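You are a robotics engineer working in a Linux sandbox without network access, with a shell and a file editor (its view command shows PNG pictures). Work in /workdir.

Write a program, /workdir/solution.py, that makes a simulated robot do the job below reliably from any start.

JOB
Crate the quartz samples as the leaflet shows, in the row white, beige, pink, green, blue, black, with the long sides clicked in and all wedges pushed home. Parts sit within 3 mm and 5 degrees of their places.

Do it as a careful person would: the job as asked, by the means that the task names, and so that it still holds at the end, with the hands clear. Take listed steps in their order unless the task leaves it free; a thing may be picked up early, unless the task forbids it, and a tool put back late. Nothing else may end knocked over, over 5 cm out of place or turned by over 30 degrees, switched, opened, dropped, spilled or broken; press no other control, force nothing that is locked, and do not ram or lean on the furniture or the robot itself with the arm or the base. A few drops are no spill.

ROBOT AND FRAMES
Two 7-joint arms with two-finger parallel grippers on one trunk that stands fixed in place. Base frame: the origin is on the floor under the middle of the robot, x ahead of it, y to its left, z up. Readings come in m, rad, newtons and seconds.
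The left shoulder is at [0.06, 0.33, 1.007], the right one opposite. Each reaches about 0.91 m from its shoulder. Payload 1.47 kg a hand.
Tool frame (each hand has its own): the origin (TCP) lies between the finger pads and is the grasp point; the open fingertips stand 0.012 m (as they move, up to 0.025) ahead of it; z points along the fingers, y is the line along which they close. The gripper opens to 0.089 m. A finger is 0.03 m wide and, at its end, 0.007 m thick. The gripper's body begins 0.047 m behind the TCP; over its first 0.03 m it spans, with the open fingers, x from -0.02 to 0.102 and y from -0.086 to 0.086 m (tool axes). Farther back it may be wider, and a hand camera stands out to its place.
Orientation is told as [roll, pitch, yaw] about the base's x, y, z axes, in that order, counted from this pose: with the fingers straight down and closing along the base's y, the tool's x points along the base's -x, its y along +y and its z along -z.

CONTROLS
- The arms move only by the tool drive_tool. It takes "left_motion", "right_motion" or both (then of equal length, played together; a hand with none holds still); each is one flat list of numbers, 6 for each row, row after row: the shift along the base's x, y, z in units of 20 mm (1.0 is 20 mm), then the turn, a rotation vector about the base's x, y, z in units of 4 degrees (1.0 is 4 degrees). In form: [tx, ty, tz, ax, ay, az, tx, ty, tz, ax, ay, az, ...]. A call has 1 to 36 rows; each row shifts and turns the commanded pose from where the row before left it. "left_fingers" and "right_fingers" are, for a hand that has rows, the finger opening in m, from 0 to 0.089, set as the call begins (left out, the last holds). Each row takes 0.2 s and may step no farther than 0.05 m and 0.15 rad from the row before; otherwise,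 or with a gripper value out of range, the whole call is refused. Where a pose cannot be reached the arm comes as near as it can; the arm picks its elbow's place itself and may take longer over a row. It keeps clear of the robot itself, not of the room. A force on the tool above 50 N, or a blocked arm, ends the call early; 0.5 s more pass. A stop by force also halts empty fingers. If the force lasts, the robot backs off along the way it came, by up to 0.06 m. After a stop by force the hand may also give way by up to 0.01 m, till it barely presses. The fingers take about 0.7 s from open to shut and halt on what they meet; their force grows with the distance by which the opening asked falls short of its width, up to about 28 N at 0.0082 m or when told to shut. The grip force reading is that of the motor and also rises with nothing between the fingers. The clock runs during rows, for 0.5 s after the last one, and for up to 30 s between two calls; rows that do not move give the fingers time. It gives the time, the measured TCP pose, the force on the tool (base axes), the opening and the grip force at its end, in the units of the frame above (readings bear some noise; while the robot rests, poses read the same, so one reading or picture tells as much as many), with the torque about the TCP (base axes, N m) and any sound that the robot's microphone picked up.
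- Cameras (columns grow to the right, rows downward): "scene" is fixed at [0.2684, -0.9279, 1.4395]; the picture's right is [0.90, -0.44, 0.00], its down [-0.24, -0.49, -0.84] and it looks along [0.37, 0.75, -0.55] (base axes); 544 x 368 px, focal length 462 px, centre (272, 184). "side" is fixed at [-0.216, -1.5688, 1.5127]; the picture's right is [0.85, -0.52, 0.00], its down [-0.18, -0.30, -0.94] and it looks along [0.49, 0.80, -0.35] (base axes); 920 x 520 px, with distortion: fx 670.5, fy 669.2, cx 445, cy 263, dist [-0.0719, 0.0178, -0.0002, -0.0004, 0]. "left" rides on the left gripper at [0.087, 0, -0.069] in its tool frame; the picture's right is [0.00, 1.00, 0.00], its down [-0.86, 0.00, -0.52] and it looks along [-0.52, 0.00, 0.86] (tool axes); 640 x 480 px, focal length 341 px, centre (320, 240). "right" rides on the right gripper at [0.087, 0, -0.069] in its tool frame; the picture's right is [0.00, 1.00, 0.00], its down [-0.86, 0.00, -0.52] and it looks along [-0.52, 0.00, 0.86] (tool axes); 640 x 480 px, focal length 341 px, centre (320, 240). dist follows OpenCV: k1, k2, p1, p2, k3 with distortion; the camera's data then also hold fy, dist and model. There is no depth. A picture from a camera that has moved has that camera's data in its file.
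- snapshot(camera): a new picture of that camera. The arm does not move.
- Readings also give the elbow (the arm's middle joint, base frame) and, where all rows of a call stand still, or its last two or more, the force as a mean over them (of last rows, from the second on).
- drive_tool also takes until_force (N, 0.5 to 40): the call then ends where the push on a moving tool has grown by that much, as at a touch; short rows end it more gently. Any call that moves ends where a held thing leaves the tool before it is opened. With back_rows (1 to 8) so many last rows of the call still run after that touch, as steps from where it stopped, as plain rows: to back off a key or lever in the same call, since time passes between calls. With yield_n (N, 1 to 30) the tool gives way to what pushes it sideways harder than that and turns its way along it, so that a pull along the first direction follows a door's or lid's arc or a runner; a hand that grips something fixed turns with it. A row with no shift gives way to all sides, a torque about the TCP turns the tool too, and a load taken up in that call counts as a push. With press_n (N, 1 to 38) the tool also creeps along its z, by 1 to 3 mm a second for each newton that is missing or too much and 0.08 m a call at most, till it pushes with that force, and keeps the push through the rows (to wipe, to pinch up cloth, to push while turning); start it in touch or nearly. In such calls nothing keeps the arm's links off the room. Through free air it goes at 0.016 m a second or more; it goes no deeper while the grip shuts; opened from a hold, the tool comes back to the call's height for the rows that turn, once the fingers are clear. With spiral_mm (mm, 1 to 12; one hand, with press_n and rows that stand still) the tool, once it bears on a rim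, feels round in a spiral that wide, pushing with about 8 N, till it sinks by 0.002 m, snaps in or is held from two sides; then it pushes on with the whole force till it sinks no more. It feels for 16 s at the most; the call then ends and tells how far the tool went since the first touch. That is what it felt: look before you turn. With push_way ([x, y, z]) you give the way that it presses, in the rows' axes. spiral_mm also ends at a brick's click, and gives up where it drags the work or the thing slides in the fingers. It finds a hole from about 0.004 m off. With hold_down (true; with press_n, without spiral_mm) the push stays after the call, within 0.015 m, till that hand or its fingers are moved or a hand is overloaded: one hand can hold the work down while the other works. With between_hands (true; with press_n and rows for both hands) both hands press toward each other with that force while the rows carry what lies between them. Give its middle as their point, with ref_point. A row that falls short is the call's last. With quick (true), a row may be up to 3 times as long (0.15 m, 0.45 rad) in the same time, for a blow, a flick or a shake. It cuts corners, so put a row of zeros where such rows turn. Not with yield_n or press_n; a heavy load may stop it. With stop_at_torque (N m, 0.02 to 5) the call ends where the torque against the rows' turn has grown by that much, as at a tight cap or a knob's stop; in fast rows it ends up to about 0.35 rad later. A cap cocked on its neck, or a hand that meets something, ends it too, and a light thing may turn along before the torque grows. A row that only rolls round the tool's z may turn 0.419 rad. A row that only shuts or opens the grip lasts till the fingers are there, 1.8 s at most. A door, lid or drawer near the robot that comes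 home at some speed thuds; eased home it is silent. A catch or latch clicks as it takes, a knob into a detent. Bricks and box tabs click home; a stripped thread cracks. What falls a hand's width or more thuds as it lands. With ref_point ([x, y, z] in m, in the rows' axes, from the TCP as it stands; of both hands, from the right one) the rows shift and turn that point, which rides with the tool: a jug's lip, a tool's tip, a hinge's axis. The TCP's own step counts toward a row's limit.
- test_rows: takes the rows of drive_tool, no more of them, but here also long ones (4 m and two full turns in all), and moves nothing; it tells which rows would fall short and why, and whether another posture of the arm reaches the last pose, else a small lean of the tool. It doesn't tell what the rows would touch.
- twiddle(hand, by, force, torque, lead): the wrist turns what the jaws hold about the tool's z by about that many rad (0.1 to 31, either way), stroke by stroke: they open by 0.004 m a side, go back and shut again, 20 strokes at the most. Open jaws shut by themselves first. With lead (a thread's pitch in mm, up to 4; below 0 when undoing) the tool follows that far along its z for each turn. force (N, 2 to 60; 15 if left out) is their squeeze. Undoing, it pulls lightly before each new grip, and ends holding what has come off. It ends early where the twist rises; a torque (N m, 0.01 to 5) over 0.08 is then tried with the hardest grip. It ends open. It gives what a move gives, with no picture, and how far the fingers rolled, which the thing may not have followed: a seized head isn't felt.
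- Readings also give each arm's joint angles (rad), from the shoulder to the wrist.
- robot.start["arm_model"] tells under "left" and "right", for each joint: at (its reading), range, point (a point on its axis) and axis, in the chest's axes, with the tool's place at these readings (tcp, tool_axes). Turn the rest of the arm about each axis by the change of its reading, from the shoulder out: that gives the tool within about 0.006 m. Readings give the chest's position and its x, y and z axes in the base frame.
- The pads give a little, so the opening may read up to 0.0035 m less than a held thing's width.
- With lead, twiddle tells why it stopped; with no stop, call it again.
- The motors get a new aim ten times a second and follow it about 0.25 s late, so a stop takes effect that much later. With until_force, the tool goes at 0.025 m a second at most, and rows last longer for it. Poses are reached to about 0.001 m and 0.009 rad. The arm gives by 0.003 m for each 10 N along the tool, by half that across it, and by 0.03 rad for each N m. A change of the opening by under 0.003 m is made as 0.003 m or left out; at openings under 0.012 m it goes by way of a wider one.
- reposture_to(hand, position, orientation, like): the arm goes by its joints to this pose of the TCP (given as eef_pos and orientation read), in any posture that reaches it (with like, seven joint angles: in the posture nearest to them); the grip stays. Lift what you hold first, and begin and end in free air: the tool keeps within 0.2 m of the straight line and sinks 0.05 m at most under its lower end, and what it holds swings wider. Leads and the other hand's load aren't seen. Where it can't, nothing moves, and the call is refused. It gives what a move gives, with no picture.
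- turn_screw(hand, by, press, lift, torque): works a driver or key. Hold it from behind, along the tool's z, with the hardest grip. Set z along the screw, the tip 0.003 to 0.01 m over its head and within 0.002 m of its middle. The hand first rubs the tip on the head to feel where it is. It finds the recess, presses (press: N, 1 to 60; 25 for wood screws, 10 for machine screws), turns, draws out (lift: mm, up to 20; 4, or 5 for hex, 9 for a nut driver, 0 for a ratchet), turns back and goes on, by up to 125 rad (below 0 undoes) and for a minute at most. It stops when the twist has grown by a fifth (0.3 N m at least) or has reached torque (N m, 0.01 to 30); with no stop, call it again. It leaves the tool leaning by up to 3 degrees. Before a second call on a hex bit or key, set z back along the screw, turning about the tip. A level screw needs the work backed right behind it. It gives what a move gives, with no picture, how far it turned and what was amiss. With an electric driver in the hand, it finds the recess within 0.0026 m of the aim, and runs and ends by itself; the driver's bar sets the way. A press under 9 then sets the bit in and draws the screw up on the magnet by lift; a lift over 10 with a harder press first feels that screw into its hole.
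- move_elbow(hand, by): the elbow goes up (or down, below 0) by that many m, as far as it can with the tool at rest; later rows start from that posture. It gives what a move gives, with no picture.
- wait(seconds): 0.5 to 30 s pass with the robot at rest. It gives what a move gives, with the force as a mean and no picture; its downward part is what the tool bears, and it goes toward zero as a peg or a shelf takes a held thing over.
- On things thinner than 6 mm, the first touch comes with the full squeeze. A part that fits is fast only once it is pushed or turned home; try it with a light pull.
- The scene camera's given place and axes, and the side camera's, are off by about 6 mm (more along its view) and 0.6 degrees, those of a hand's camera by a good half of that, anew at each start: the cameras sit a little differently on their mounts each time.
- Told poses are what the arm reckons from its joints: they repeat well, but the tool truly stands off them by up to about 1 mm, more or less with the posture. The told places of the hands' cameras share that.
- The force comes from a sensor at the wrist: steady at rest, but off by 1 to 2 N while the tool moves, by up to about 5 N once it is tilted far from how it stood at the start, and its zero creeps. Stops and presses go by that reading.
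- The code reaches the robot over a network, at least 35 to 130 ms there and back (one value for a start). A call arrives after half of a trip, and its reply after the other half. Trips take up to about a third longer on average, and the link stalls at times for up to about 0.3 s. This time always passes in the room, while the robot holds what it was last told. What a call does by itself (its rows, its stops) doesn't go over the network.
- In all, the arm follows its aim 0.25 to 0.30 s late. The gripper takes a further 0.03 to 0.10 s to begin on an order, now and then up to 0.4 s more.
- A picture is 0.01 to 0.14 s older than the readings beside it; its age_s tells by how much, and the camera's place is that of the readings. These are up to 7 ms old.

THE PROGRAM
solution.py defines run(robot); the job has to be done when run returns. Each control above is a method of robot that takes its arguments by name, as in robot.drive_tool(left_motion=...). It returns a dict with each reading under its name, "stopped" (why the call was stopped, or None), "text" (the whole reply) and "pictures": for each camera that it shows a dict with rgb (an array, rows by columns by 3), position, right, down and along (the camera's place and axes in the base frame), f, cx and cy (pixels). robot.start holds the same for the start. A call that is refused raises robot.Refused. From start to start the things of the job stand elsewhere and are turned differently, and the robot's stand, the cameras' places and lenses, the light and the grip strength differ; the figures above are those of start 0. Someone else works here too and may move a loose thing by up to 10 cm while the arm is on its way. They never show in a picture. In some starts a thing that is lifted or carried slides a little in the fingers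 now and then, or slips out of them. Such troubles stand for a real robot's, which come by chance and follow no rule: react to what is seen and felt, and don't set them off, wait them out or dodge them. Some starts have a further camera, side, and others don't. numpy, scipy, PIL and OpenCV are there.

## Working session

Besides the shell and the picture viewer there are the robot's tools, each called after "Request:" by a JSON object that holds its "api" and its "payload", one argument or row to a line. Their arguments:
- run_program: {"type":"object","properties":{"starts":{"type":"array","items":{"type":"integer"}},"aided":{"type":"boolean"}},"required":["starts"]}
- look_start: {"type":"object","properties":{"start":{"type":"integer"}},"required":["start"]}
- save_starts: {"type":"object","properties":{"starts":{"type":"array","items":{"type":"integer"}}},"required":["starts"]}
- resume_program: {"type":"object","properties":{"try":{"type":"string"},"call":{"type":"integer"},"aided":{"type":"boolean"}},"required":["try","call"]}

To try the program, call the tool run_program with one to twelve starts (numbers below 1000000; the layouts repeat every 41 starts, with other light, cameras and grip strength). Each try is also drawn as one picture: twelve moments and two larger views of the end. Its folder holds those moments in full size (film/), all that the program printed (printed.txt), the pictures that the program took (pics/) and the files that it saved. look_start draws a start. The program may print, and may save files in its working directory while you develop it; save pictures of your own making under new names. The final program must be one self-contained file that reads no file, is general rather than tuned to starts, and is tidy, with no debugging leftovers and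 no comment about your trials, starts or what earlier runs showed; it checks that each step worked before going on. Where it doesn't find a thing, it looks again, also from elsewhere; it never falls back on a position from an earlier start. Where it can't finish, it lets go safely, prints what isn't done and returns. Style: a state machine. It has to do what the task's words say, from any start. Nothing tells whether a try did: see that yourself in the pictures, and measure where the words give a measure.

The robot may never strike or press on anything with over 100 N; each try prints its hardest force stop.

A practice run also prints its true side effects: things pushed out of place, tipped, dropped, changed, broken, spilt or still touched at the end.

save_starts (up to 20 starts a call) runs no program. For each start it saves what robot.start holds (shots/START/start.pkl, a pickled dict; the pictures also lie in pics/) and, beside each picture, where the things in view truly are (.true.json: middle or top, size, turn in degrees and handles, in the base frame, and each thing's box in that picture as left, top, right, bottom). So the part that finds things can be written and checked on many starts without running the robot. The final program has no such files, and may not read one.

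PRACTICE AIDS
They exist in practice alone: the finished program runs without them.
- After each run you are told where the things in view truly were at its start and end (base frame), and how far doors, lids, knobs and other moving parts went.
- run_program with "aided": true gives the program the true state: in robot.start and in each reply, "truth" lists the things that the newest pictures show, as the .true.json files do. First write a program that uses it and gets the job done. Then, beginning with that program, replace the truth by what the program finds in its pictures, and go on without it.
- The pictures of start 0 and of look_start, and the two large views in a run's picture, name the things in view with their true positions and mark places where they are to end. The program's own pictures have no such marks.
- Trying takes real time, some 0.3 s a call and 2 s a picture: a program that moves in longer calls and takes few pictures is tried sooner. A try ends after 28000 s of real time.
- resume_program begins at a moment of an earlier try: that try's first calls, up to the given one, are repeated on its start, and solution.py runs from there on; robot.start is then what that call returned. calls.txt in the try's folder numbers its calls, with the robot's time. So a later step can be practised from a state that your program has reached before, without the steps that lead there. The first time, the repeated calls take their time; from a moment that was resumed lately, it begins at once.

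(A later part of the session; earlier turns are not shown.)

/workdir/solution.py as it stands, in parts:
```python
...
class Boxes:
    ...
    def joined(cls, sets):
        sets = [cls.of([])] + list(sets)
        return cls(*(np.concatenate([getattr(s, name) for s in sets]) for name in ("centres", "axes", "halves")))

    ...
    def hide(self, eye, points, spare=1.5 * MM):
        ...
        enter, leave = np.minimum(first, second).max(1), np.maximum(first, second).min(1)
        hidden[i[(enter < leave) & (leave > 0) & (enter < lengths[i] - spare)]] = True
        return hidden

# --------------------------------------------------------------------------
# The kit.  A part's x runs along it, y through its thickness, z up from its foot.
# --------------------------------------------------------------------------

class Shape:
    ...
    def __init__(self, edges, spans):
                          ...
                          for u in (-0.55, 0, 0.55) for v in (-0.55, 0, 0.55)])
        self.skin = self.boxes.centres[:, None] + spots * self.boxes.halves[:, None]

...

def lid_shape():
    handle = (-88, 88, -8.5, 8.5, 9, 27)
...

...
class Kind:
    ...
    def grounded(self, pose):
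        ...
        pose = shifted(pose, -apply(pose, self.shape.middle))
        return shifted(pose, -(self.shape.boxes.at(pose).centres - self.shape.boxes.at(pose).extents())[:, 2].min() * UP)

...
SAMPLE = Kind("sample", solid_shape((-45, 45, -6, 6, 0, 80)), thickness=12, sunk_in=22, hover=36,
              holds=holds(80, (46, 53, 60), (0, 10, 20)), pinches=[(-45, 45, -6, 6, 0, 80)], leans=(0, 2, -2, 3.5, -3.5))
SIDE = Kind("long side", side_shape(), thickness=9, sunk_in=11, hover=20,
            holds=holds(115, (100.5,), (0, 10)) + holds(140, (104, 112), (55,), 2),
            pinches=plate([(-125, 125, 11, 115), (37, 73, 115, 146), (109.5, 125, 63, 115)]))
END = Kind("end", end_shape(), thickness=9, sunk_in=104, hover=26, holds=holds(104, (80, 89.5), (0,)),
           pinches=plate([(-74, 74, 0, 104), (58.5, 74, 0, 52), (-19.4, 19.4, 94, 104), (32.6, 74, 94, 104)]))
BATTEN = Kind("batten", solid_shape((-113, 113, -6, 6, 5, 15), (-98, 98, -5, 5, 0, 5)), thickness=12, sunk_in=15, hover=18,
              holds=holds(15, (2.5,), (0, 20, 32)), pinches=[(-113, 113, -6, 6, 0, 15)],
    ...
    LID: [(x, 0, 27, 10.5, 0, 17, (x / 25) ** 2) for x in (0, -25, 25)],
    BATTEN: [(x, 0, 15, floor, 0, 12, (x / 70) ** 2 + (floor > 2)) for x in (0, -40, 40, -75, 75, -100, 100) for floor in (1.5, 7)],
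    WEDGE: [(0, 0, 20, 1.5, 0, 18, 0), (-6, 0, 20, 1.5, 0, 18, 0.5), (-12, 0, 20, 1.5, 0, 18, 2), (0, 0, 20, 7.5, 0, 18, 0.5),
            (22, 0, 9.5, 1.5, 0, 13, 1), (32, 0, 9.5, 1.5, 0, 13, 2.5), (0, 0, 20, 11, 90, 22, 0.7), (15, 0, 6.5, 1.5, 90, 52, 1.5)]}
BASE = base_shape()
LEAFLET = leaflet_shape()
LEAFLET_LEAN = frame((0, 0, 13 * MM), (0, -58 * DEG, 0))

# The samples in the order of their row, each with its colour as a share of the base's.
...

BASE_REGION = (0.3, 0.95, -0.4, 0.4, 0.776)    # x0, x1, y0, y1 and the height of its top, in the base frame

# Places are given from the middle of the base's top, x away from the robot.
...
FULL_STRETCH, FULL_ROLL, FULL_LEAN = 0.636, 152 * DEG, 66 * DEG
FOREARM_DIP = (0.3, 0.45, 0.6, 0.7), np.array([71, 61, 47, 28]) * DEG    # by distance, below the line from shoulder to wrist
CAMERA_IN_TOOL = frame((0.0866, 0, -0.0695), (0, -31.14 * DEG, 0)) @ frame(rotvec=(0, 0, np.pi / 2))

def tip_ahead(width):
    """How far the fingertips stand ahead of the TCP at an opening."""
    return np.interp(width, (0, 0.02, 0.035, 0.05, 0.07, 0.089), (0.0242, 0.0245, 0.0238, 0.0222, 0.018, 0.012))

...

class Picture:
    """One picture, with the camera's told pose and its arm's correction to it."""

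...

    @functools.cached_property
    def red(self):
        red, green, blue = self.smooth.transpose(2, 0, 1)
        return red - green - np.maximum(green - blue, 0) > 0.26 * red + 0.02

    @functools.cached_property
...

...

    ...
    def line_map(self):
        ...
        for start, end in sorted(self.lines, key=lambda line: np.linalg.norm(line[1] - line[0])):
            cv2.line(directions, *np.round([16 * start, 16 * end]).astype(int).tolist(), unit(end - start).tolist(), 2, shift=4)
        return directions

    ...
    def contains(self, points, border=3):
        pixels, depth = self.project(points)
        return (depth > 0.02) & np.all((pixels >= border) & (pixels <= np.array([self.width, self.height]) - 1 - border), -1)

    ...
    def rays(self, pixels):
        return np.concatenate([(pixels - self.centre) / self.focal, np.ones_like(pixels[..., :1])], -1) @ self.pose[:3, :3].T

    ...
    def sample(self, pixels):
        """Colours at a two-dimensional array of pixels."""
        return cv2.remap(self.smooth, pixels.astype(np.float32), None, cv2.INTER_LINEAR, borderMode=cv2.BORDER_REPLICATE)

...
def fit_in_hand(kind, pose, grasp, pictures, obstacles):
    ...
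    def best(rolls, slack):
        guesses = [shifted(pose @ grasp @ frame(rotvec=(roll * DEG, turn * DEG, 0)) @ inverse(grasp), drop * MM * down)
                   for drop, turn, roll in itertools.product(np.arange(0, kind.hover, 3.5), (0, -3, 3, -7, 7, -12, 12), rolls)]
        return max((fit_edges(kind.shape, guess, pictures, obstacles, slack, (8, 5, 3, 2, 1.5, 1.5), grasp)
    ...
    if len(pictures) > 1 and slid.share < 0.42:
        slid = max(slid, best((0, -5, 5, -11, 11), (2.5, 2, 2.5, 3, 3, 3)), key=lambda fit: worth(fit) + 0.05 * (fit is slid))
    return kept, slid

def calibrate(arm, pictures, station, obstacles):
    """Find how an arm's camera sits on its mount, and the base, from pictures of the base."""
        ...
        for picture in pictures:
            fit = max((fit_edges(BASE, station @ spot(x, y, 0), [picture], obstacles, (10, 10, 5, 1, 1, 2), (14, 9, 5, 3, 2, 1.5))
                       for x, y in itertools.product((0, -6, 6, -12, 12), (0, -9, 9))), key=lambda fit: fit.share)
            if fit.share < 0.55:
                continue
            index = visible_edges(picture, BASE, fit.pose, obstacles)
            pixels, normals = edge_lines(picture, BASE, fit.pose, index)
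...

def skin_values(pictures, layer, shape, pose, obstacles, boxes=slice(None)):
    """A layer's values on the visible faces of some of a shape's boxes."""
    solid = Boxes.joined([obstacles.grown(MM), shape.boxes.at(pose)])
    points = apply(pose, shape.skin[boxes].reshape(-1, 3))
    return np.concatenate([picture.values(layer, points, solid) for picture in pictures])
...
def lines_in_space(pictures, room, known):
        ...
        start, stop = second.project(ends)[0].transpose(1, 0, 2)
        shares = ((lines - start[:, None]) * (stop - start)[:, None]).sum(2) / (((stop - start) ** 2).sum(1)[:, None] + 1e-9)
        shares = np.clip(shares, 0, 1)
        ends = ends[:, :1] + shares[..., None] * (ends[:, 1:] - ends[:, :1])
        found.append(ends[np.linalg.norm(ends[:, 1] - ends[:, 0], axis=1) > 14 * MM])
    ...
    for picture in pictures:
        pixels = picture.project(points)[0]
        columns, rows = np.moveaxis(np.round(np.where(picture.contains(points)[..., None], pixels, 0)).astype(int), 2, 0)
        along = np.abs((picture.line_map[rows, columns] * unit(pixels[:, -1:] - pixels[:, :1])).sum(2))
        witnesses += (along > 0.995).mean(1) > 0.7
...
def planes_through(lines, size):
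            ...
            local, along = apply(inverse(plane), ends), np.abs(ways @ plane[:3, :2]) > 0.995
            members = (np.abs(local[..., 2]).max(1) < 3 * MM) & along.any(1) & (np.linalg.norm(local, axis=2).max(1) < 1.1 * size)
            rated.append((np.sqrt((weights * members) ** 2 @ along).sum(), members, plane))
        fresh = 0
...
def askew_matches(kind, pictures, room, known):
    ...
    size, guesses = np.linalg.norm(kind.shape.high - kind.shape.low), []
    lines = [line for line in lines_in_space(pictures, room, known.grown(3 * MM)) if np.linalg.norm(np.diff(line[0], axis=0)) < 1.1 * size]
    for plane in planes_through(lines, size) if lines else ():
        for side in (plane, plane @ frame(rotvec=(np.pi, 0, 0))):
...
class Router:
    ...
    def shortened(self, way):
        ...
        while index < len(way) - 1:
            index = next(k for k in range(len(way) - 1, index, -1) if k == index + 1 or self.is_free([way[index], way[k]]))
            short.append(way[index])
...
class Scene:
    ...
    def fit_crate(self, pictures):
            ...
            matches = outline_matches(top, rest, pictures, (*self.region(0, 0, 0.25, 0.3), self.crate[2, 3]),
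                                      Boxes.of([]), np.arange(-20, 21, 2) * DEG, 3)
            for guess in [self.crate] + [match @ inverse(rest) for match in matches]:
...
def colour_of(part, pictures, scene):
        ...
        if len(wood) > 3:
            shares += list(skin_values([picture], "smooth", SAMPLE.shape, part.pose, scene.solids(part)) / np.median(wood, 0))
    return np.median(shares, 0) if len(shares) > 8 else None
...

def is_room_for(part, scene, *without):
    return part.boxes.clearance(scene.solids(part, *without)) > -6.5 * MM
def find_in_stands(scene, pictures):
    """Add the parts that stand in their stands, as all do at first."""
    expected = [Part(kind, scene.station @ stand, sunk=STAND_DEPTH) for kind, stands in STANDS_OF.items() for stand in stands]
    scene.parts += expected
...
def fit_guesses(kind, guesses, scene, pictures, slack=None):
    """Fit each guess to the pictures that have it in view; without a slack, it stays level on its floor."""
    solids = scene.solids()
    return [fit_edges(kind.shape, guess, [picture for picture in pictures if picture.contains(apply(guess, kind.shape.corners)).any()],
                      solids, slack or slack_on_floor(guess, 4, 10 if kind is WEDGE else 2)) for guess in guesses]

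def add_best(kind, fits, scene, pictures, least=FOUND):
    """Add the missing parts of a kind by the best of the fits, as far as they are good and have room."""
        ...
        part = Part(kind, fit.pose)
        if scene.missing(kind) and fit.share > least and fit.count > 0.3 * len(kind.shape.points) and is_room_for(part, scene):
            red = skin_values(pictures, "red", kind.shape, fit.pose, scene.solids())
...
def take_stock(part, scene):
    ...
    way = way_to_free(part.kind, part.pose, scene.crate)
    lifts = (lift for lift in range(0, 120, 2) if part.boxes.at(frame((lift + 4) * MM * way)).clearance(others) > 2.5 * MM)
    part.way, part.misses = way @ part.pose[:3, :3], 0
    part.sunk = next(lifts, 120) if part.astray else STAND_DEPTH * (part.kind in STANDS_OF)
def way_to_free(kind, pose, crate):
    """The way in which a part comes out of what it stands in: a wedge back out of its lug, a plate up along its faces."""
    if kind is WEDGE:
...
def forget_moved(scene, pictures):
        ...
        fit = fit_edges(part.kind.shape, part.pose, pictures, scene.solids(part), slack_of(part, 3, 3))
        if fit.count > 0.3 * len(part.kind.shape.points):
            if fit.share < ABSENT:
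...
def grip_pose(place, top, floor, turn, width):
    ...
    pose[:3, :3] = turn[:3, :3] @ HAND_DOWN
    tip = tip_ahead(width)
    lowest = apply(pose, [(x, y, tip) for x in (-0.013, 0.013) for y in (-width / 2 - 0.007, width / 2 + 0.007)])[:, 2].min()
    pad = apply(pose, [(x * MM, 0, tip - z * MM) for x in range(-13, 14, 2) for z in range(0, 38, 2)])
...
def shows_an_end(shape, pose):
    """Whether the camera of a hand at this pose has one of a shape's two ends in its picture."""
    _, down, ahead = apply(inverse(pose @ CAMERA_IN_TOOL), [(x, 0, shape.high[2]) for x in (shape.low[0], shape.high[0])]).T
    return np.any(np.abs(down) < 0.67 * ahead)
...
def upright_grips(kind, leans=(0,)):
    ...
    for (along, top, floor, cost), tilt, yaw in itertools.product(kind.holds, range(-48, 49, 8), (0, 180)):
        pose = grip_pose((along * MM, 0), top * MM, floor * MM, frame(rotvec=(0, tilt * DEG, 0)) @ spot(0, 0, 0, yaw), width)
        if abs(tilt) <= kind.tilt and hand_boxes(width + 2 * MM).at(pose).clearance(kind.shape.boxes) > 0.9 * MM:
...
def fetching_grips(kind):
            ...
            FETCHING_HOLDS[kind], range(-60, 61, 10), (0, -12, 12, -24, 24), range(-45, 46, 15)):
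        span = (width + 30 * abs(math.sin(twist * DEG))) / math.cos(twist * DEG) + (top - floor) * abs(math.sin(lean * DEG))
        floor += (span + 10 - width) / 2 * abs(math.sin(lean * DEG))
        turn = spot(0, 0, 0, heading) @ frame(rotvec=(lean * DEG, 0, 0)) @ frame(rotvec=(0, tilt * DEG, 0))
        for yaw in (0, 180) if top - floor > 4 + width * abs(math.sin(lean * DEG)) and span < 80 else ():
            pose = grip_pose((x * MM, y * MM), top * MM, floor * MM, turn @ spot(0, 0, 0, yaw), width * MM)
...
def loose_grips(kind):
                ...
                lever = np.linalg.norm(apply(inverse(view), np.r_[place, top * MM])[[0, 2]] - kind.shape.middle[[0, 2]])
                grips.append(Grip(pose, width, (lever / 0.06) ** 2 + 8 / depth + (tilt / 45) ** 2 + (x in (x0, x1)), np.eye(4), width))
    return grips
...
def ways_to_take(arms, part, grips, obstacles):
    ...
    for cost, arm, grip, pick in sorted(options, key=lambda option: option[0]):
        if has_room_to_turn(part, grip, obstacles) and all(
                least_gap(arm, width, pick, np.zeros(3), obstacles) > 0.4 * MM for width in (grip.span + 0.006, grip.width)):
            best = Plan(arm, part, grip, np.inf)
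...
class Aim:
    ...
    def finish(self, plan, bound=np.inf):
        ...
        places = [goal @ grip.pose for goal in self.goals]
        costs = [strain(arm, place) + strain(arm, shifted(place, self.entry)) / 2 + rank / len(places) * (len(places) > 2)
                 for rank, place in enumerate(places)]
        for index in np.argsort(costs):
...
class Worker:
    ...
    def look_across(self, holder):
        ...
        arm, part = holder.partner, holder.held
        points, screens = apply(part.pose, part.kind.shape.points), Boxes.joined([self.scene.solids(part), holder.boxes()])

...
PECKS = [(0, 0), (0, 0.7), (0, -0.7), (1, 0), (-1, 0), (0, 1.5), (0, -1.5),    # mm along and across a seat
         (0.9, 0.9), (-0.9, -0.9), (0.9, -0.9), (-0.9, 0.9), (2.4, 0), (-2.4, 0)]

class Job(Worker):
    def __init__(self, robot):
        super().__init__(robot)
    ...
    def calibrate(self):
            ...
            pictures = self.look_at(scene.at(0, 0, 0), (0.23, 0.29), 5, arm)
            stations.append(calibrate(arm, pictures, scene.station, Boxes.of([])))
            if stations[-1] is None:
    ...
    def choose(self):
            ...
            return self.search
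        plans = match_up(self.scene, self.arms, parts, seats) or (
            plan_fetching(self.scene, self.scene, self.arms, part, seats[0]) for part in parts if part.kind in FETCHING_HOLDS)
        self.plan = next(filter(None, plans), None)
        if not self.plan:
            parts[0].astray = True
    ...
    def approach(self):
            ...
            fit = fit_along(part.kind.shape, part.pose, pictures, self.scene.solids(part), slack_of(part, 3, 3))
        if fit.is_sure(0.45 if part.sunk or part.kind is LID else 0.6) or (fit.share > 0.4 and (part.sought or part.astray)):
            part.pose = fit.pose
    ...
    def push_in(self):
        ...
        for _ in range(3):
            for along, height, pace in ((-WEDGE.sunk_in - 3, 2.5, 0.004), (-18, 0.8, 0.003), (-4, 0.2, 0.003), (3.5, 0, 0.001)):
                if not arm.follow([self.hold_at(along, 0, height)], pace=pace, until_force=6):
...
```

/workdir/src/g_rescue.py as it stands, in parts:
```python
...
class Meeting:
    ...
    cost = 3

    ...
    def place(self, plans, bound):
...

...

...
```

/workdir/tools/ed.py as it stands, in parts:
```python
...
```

```bash
cd /workdir; cp -r src src_037; cat > /tmp/e2.py <<'E'
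exec(open('/workdir/tools/ed.py').read()); G='g_rescue.py'
sub(B,'''        return shifted(pose, -(self.shape.boxes.at(pose).centres - self.shape.boxes.at(pose).extents())[:, 2].min() * UP)''',
'''        boxes = self.shape.boxes.at(pose)
        return shifted(pose, -(boxes.centres - boxes.extents())[:, 2].min() * UP)''')
sub(B,'''holds=holds(80, (46, 53, 60), (0, 10, 20)), pinches=[(-45, 45, -6, 6, 0, 80)], leans=(0, 2, -2, 3.5, -3.5))''',
'''holds=holds(80, (46, 53, 60), (0, 10, 20)),
              pinches=[(-45, 45, -6, 6, 0, 80)], leans=(0, 2, -2, 3.5, -3.5))''')
sub(B,'''END = Kind("end", end_shape(), thickness=9, sunk_in=104, hover=26, holds=holds(104, (80, 89.5), (0,)),''',
'''END = Kind("end", end_shape(), thickness=9, sunk_in=104, hover=26,
           holds=holds(104, (80, 89.5), (0,)),''')
between(B,'BATTEN = Kind(','KIT = ','''BATTEN = Kind("batten", batten_shape(), thickness=12, sunk_in=15, hover=18,
              holds=holds(15, (2.5,), (0, 20, 32)),
              pinches=[(-113, 113, -6, 6, 0, 15)], rests=(UPRIGHT, FLAT, UPSIDE_DOWN), proud=1, tilt=32)
LID = Kind("lid", lid_shape(), thickness=17, sunk_in=31, hover=20,
           holds=holds(27, (11,), (0, 12)),
           pinches=[(-88, 88, -8.5, 8.5, 9, 27), (-122, 122, -82, 82, 0, 9)], rests=(UPRIGHT, UPSIDE_DOWN), proud=1.6)
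WEDGE = Kind("wedge", wedge_shape(), thickness=18, sunk_in=30, hover=20,
             holds=[(x, 20, floor, cost + (floor > 2))
                    for x, cost in ((-7, 0), (-10, 0.5), (-13, 1.5)) for floor in (2, 8)],
             pinches=[(-11, 11, -9, 9, 0, 20), (11, 41, -6.5, 6.5, 0, 9.5), (-11, 41, -4, 4, 0, 6.5)],
             rests=(UPRIGHT, FLAT, (-90, 0, 0), UPSIDE_DOWN, (0, -90, 0)), tilt=32)
''')
sub(B,'''def lid_shape():''','''def batten_shape():
    return solid_shape((-113, 113, -6, 6, 5, 15), (-98, 98, -5, 5, 0, 5))


def lid_shape():''')
between(B,'    BATTEN: [(x, 0, 15','BASE = base_shape()','''    BATTEN: [(x, 0, 15, floor, 0, 12, (x / 70) ** 2 + (floor > 2))
             for x in (0, -40, 40, -75, 75, -100, 100) for floor in (1.5, 7)],
    WEDGE: [(0, 0, 20, 1.5, 0, 18, 0), (-6, 0, 20, 1.5, 0, 18, 0.5), (-12, 0, 20, 1.5, 0, 18, 2),
            (0, 0, 20, 7.5, 0, 18, 0.5), (22, 0, 9.5, 1.5, 0, 13, 1), (32, 0, 9.5, 1.5, 0, 13, 2.5),
            (0, 0, 20, 11, 90, 22, 0.7), (15, 0, 6.5, 1.5, 90, 52, 1.5)]}

''')
sub(B,'''FOREARM_DIP = (0.3, 0.45, 0.6, 0.7), np.array([71, 61, 47, 28]) * DEG    # by distance, below the line from shoulder to wrist
CAMERA_IN_TOOL = frame((0.0866, 0, -0.0695), (0, -31.14 * DEG, 0)) @ frame(rotvec=(0, 0, np.pi / 2))
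''','''CAMERA_IN_TOOL = frame((0.0866, 0, -0.0695), (0, -31.14 * DEG, 0)) @ frame(rotvec=(0, 0, np.pi / 2))

# The forearm's angle to the line from shoulder to wrist, by that line's length.
FOREARM_DIP = (0.3, 0.45, 0.6, 0.7), np.array([71, 61, 47, 28]) * DEG
''')
sub(C,'''    @functools.cached_property
    def blue(self):
        return self.smooth[..., 2] > 1.1 * self.smooth[..., 0] + 0.02

''','')
sub(C,'''            cv2.line(directions, *np.round([16 * start, 16 * end]).astype(int).tolist(), unit(end - start).tolist(), 2, shift=4)''',
'''            sixteenths = np.round([16 * start, 16 * end]).astype(int).tolist()
            cv2.line(directions, *sixteenths, unit(end - start).tolist(), 2, shift=4)''')
sub(C,'''        return (depth > 0.02) & np.all((pixels >= border) & (pixels <= np.array([self.width, self.height]) - 1 - border), -1)''',
'''        last = np.array([self.width, self.height]) - 1
        return (depth > 0.02) & np.all((pixels >= border) & (pixels <= last - border), -1)''')
sub(C,'''        return np.concatenate([(pixels - self.centre) / self.focal, np.ones_like(pixels[..., :1])], -1) @ self.pose[:3, :3].T''',
'''        local = np.concatenate([(pixels - self.centre) / self.focal, np.ones_like(pixels[..., :1])], -1)
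        return local @ self.pose[:3, :3].T''')
sub(C,'''        return cv2.remap(self.smooth, pixels.astype(np.float32), None, cv2.INTER_LINEAR, borderMode=cv2.BORDER_REPLICATE)''',
'''        return cv2.remap(self.smooth, np.float32(pixels), None, cv2.INTER_LINEAR, borderMode=cv2.BORDER_REPLICATE)''')
sub(C,'''        guesses = [shifted(pose @ grasp @ frame(rotvec=(roll * DEG, turn * DEG, 0)) @ inverse(grasp), drop * MM * down)
                   for drop, turn, roll in itertools.product(np.arange(0, kind.hover, 3.5), (0, -3, 3, -7, 7, -12, 12), rolls)]''',
'''        slips = itertools.product(np.arange(0, kind.hover, 3.5), (0, -3, 3, -7, 7, -12, 12), rolls)
        guesses = [shifted(pose @ grasp @ frame(rotvec=(roll * DEG, turn * DEG, 0)) @ inverse(grasp), drop * MM * down)
                   for drop, turn, roll in slips]''')
sub(C,'''        slid = max(slid, best((0, -5, 5, -11, 11), (2.5, 2, 2.5, 3, 3, 3)), key=lambda fit: worth(fit) + 0.05 * (fit is slid))''',
'''        rolled = best((0, -5, 5, -11, 11), (2.5, 2, 2.5, 3, 3, 3))
        slid = rolled if worth(rolled) > worth(slid) + 0.05 else slid''')
sub(C,'''            fit = max((fit_edges(BASE, station @ spot(x, y, 0), [picture], obstacles, (10, 10, 5, 1, 1, 2), (14, 9, 5, 3, 2, 1.5))
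                       for x, y in itertools.product((0, -6, 6, -12, 12), (0, -9, 9))), key=lambda fit: fit.share)
''','''            fits = [fit_edges(BASE, station @ spot(x, y, 0), [picture], NOTHING, (10, 10, 5, 1, 1, 2), WIDE_SPANS)
                    for x, y in itertools.product((0, -6, 6, -12, 12), (0, -9, 9))]
            fit = max(fits, key=lambda fit: fit.share)
''')
sub(C,'def calibrate(arm, pictures, station, obstacles):','def calibrate(arm, pictures, station):')
sub(C,'visible_edges(picture, BASE, fit.pose, obstacles)','visible_edges(picture, BASE, fit.pose, NOTHING)')
sub(H,'calibrate(arm, pictures, scene.station, Boxes.of([]))','calibrate(arm, pictures, scene.station)')
sub(C,'''class Picture:''','''WIDE_SPANS = (14, 9, 5, 3, 2, 1.5)     # pixels within which edges are sought, round by round, after a rough guess


class Picture:''')
sub(E_,'(14, 9, 5, 3, 2, 1.5)','WIDE_SPANS')
sub(A,'''        hidden[i[(enter < leave) & (leave > 0) & (enter < lengths[i] - spare)]] = True
        return hidden
''','''        hidden[i[(enter < leave) & (leave > 0) & (enter < lengths[i] - spare)]] = True
        return hidden


NOTHING = Boxes.of([])
''')
sub(A,'sets = [cls.of([])] + list(sets)','sets = [NOTHING, *sets]')
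sub(E_,'Boxes.of([])','NOTHING',9)
sub(C,'def skin_values(pictures, layer, shape, pose, obstacles, boxes=slice(None)):','def skin_values(pictures, layer, shape, pose, obstacles):')
sub(C,"faces of some of a shape's boxes.","faces of a shape.")
sub(C,'apply(pose, shape.skin[boxes].reshape(-1, 3))','apply(pose, shape.skin)')
sub(B,'self.skin = self.boxes.centres[:, None] + spots * self.boxes.halves[:, None]','self.skin = (self.boxes.centres[:, None] + spots * self.boxes.halves[:, None]).reshape(-1, 3)')
sub(C,'''        shares = ((lines - start[:, None]) * (stop - start)[:, None]).sum(2) / (((stop - start) ** 2).sum(1)[:, None] + 1e-9)
        shares = np.clip(shares, 0, 1)
''','''        run = (stop - start)[:, None]
        shares = np.clip(((lines - start[:, None]) * run).sum(2) / ((run ** 2).sum(2) + 1e-9), 0, 1)
''')
sub(C,'''        pixels = picture.project(points)[0]
        columns, rows = np.moveaxis(np.round(np.where(picture.contains(points)[..., None], pixels, 0)).astype(int), 2, 0)
''','''        pixels, inside = picture.project(points)[0], picture.contains(points)
        columns, rows = np.moveaxis(np.round(np.where(inside[..., None], pixels, 0)).astype(int), 2, 0)
''')
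sub(C,'''            members = (np.abs(local[..., 2]).max(1) < 3 * MM) & along.any(1) & (np.linalg.norm(local, axis=2).max(1) < 1.1 * size)
''','''            nearby = np.linalg.norm(local, axis=2).max(1) < 1.1 * size
            members = nearby & along.any(1) & (np.abs(local[..., 2]).max(1) < 3 * MM)
''')
sub(C,'''    lines = [line for line in lines_in_space(pictures, room, known.grown(3 * MM)) if np.linalg.norm(np.diff(line[0], axis=0)) < 1.1 * size]
''','''    lines = [(ends, weight) for ends, weight in lines_in_space(pictures, room, known.grown(3 * MM))
             if np.linalg.norm(ends[1] - ends[0]) < 1.1 * size]
''')
sub(D,'''            index = next(k for k in range(len(way) - 1, index, -1) if k == index + 1 or self.is_free([way[index], way[k]]))''',
'''            farther = range(len(way) - 1, index + 1, -1)
            index = next((k for k in farther if self.is_free([way[index], way[k]])), index + 1)''')
sub(E_,'np.arange(-20, 21, 2) * DEG','BASE_YAWS',9)
sub(B,'''BASE_REGION = (0.3, 0.95, -0.4, 0.4, 0.776)    # x0, x1, y0, y1 and the height of its top, in the base frame
''','''# Where the crate's base is sought: x0, x1, y0, y1 and the height of its top, in the robot's frame; and how it is turned.
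BASE_REGION = (0.3, 0.95, -0.4, 0.4, 0.776)
BASE_YAWS = np.arange(-20, 21, 2) * DEG
'''.replace("; and how it is turned.", "; and its turns."))
sub(E_,'''            shares += list(skin_values([picture], "smooth", SAMPLE.shape, part.pose, scene.solids(part)) / np.median(wood, 0))''',
'''            stone = skin_values([picture], "smooth", SAMPLE.shape, part.pose, scene.solids(part))
            shares += list(stone / np.median(wood, 0))''')
sub(E_,'''    expected = [Part(kind, scene.station @ stand, sunk=STAND_DEPTH) for kind, stands in STANDS_OF.items() for stand in stands]''',
'''    expected = [Part(kind, scene.station @ stand, sunk=STAND_DEPTH) for kind in STANDS_OF for stand in STANDS_OF[kind]]''')
between(E_,'''    solids = scene.solids()
    return [fit_edges(kind.shape, guess, [picture''','def add_best','''    solids, fits = scene.solids(), []
    for guess in guesses:
        showing = [picture for picture in pictures if picture.contains(apply(guess, kind.shape.corners)).any()]
        level = slack_on_floor(guess, 4, 10 if kind is WEDGE else 2)
        fits.append(fit_edges(kind.shape, guess, showing, solids, slack or level))
    return fits


''')
sub(E_,'''        if scene.missing(kind) and fit.share > least and fit.count > 0.3 * len(kind.shape.points) and is_room_for(part, scene):''',
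'''        if scene.missing(kind) and fit.share > least and is_in_view(kind, fit) and is_room_for(part, scene):''')
sub(E_,'''        if fit.count > 0.3 * len(part.kind.shape.points):''','''        if is_in_view(part.kind, fit):''')
sub(E_,'''def is_room_for(''','''def is_in_view(kind, fit):
    return fit.count > 0.3 * len(kind.shape.points)


def is_room_for(''')
sub(E_,'''    lifts = (lift for lift in range(0, 120, 2) if part.boxes.at(frame((lift + 4) * MM * way)).clearance(others) > 2.5 * MM)''',
'''    lifts = (lift for lift in range(0, 120, 2)
             if part.boxes.at(frame((lift + 4) * MM * way)).clearance(others) > 2.5 * MM)''')
sub(E_,'The way in which a part comes out of what it stands in: a wedge back out of its lug, a plate up along its faces.','How a part comes out of what it stands in: a wedge back out of its lug, a plate up along its faces.')
sub(F,'''    tip = tip_ahead(width)
    lowest = apply(pose, [(x, y, tip) for x in (-0.013, 0.013) for y in (-width / 2 - 0.007, width / 2 + 0.007)])[:, 2].min()''',
'''    tip, outside = tip_ahead(width), width / 2 + 0.007
    lowest = apply(pose, [(x, y, tip) for x in (-0.013, 0.013) for y in (-outside, outside)])[:, 2].min()''')
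sub(F,'''    _, down, ahead = apply(inverse(pose @ CAMERA_IN_TOOL), [(x, 0, shape.high[2]) for x in (shape.low[0], shape.high[0])]).T''',
'''    ends = [(x, 0, shape.high[2]) for x in (shape.low[0], shape.high[0])]
    _, down, ahead = apply(inverse(pose @ CAMERA_IN_TOOL), ends).T''')
sub(F,'''        pose = grip_pose((along * MM, 0), top * MM, floor * MM, frame(rotvec=(0, tilt * DEG, 0)) @ spot(0, 0, 0, yaw), width)''',
'''        turn = frame(rotvec=(0, tilt * DEG, 0)) @ spot(0, 0, 0, yaw)
        pose = grip_pose((along * MM, 0), top * MM, floor * MM, turn, width)''')
sub(F,'''        span = (width + 30 * abs(math.sin(twist * DEG))) / math.cos(twist * DEG) + (top - floor) * abs(math.sin(lean * DEG))
        floor += (span + 10 - width) / 2 * abs(math.sin(lean * DEG))
''','''        slope = abs(math.sin(lean * DEG))
        span = (width + 30 * abs(math.sin(twist * DEG))) / math.cos(twist * DEG) + (top - floor) * slope
        floor += (span + 10 - width) / 2 * slope
''')
sub(F,'4 + width * abs(math.sin(lean * DEG)) and span','4 + width * slope and span')
sub(F,'''                grips.append(Grip(pose, width, (lever / 0.06) ** 2 + 8 / depth + (tilt / 45) ** 2 + (x in (x0, x1)), np.eye(4), width))''',
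'''                cost = (lever / 0.06) ** 2 + 8 / depth + (tilt / 45) ** 2 + (x in (x0, x1))
                grips.append(Grip(pose, width, cost, np.eye(4), width))''')
sub(F,'''        if has_room_to_turn(part, grip, obstacles) and all(
                least_gap(arm, width, pick, np.zeros(3), obstacles) > 0.4 * MM for width in (grip.span + 0.006, grip.width)):''',
'''        gaps = (least_gap(arm, width, pick, np.zeros(3), obstacles) for width in (grip.span + 0.006, grip.width))
        if has_room_to_turn(part, grip, obstacles) and all(gap > 0.4 * MM for gap in gaps):''')
sub(F,'''        costs = [strain(arm, place) + strain(arm, shifted(place, self.entry)) / 2 + rank / len(places) * (len(places) > 2)
                 for rank, place in enumerate(places)]''',
'''        by_rank = 1 / len(places) if len(places) > 2 else 0
        costs = [strain(arm, place) + strain(arm, shifted(place, self.entry)) / 2 + rank * by_rank
                 for rank, place in enumerate(places)]''')
sub(G,'''        for x, y, height, yaw in itertools.product((0.4, 0.48), (0, -0.1, 0.1), (0.1, 0.15, 0.2, 0.26), (0, -30, 30, -60, 60)):''',
'''        for x, y, height, yaw in self.PLACES:''')
sub(G,'''    cost = 3

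''','''    PLACES = list(itertools.product((0.4, 0.48), (0, -0.1, 0.1), (0.1, 0.15, 0.2, 0.26), (0, -30, 30, -60, 60)))
    cost = 3

''')
sub(G,'''    lying = [aim_at_bench(scene, part, rest, 11 - 3 * rest[2, 2]) for rest in part.kind.resting_poses() if rest[2, 2] < 0.5]''',
'''    lying = [aim_at_bench(scene, part, rest, 11 - 3 * rest[2, 2])
             for rest in part.kind.resting_poses() if rest[2, 2] < 0.5]''')
sub(G,'''    return replace(part, sunk=0, pose=shifted(part.kind.grounded(frame(rotvec=turn) @ part.pose), (*part.middle[:2], floor)))''',
'''    pose = part.kind.grounded(frame(rotvec=turn) @ part.pose)
    return replace(part, pose=shifted(pose, (*part.middle[:2], floor)), sunk=0)''')
sub(H,'''        points, screens = apply(part.pose, part.kind.shape.points), Boxes.joined([self.scene.solids(part), holder.boxes()])''',
'''        points = apply(part.pose, part.kind.shape.points)
        screens = Boxes.joined([self.scene.solids(part), holder.boxes()])''')
sub(H,'''        plans = match_up(self.scene, self.arms, parts, seats) or (
            plan_fetching(self.scene, self.scene, self.arms, part, seats[0]) for part in parts if part.kind in FETCHING_HOLDS)
''','''        plans = match_up(self.scene, self.arms, parts, seats)
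        if not plans and seats[0].kind in FETCHING_HOLDS:
            plans = (plan_fetching(self.scene, self.scene, self.arms, part, seats[0]) for part in parts)
''')
sub(H,'''        if fit.is_sure(0.45 if part.sunk or part.kind is LID else 0.6) or (fit.share > 0.4 and (part.sought or part.astray)):''',
'''        will_do = fit.share > 0.4 and (part.sought or part.astray)
        if will_do or fit.is_sure(0.45 if part.sunk or part.kind is LID else 0.6):''')
sub(H,'''            for along, height, pace in ((-WEDGE.sunk_in - 3, 2.5, 0.004), (-18, 0.8, 0.003), (-4, 0.2, 0.003), (3.5, 0, 0.001)):''',
'''            for along, height, pace in WEDGE_WAY:''')
sub(H,'''(2.4, 0), (-2.4, 0)]
''','''(2.4, 0), (-2.4, 0)]
WEDGE_WAY = [(-WEDGE.sunk_in - 3, 2.5, 0.004), (-18, 0.8, 0.003),               # mm along and above a seat, and pace
             (-4, 0.2, 0.003), (3.5, 0, 0.001)]
''')
E
python3 /tmp/e2.py && tools/build.sh && awk 'length>120{print FILENAME":"FNR": "$0}' solution.py; grep -n "np.float32(pixels)" solution.py; python3 -c "
import numpy as np; print(type(np.float32(np.zeros((2,2,2)))))"; timeout 300 python3 tools/t22.py | tail -13 | head -5
```

```text
2412 solution.py
497:        return cv2.remap(self.smooth, np.float32(pixels), None, cv2.INTER_LINEAR, borderMode=cv2.BORDER_REPLICATE)
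<class 'numpy.ndarray'>
hand z0.79 l w16 at[66. 25. 24.] zl[-0.   -0.94  0.34] z[ 0.   -0.02 -1.  ] c10.7 9.99380612373352
318 [-64. 200. -15.] hand z0.79 l w16 at[66. 25. 24.] zl[-0.   -0.94  0.34] z[ 0.   -0.02 -1.  ] c10.7 8
      shove [ 27. -14.] l w0 at[-95.   3.  -7.] zl[-0.   -0.95  0.33] z[ 0. -0. -1.] c8.7 55
341 [ 83. 184. -21.] hand z0.79 l w16 at[-66.  25.  24.] zl[-0.   -0.94  0.34] z[-0.01 -0.12 -0.99] c10.7 2
      shove [-33.  23.] l w0 at[74. 34. 88.] zl[ 0.56 -0.67  0.48] z[ 0.53 -0.36 -0.77] c18.1 10
```

```bash
cd /workdir; tools/build.sh z_run; rm -rf src_038; cp -r src src_038
```

```text
2664 solution.py
```

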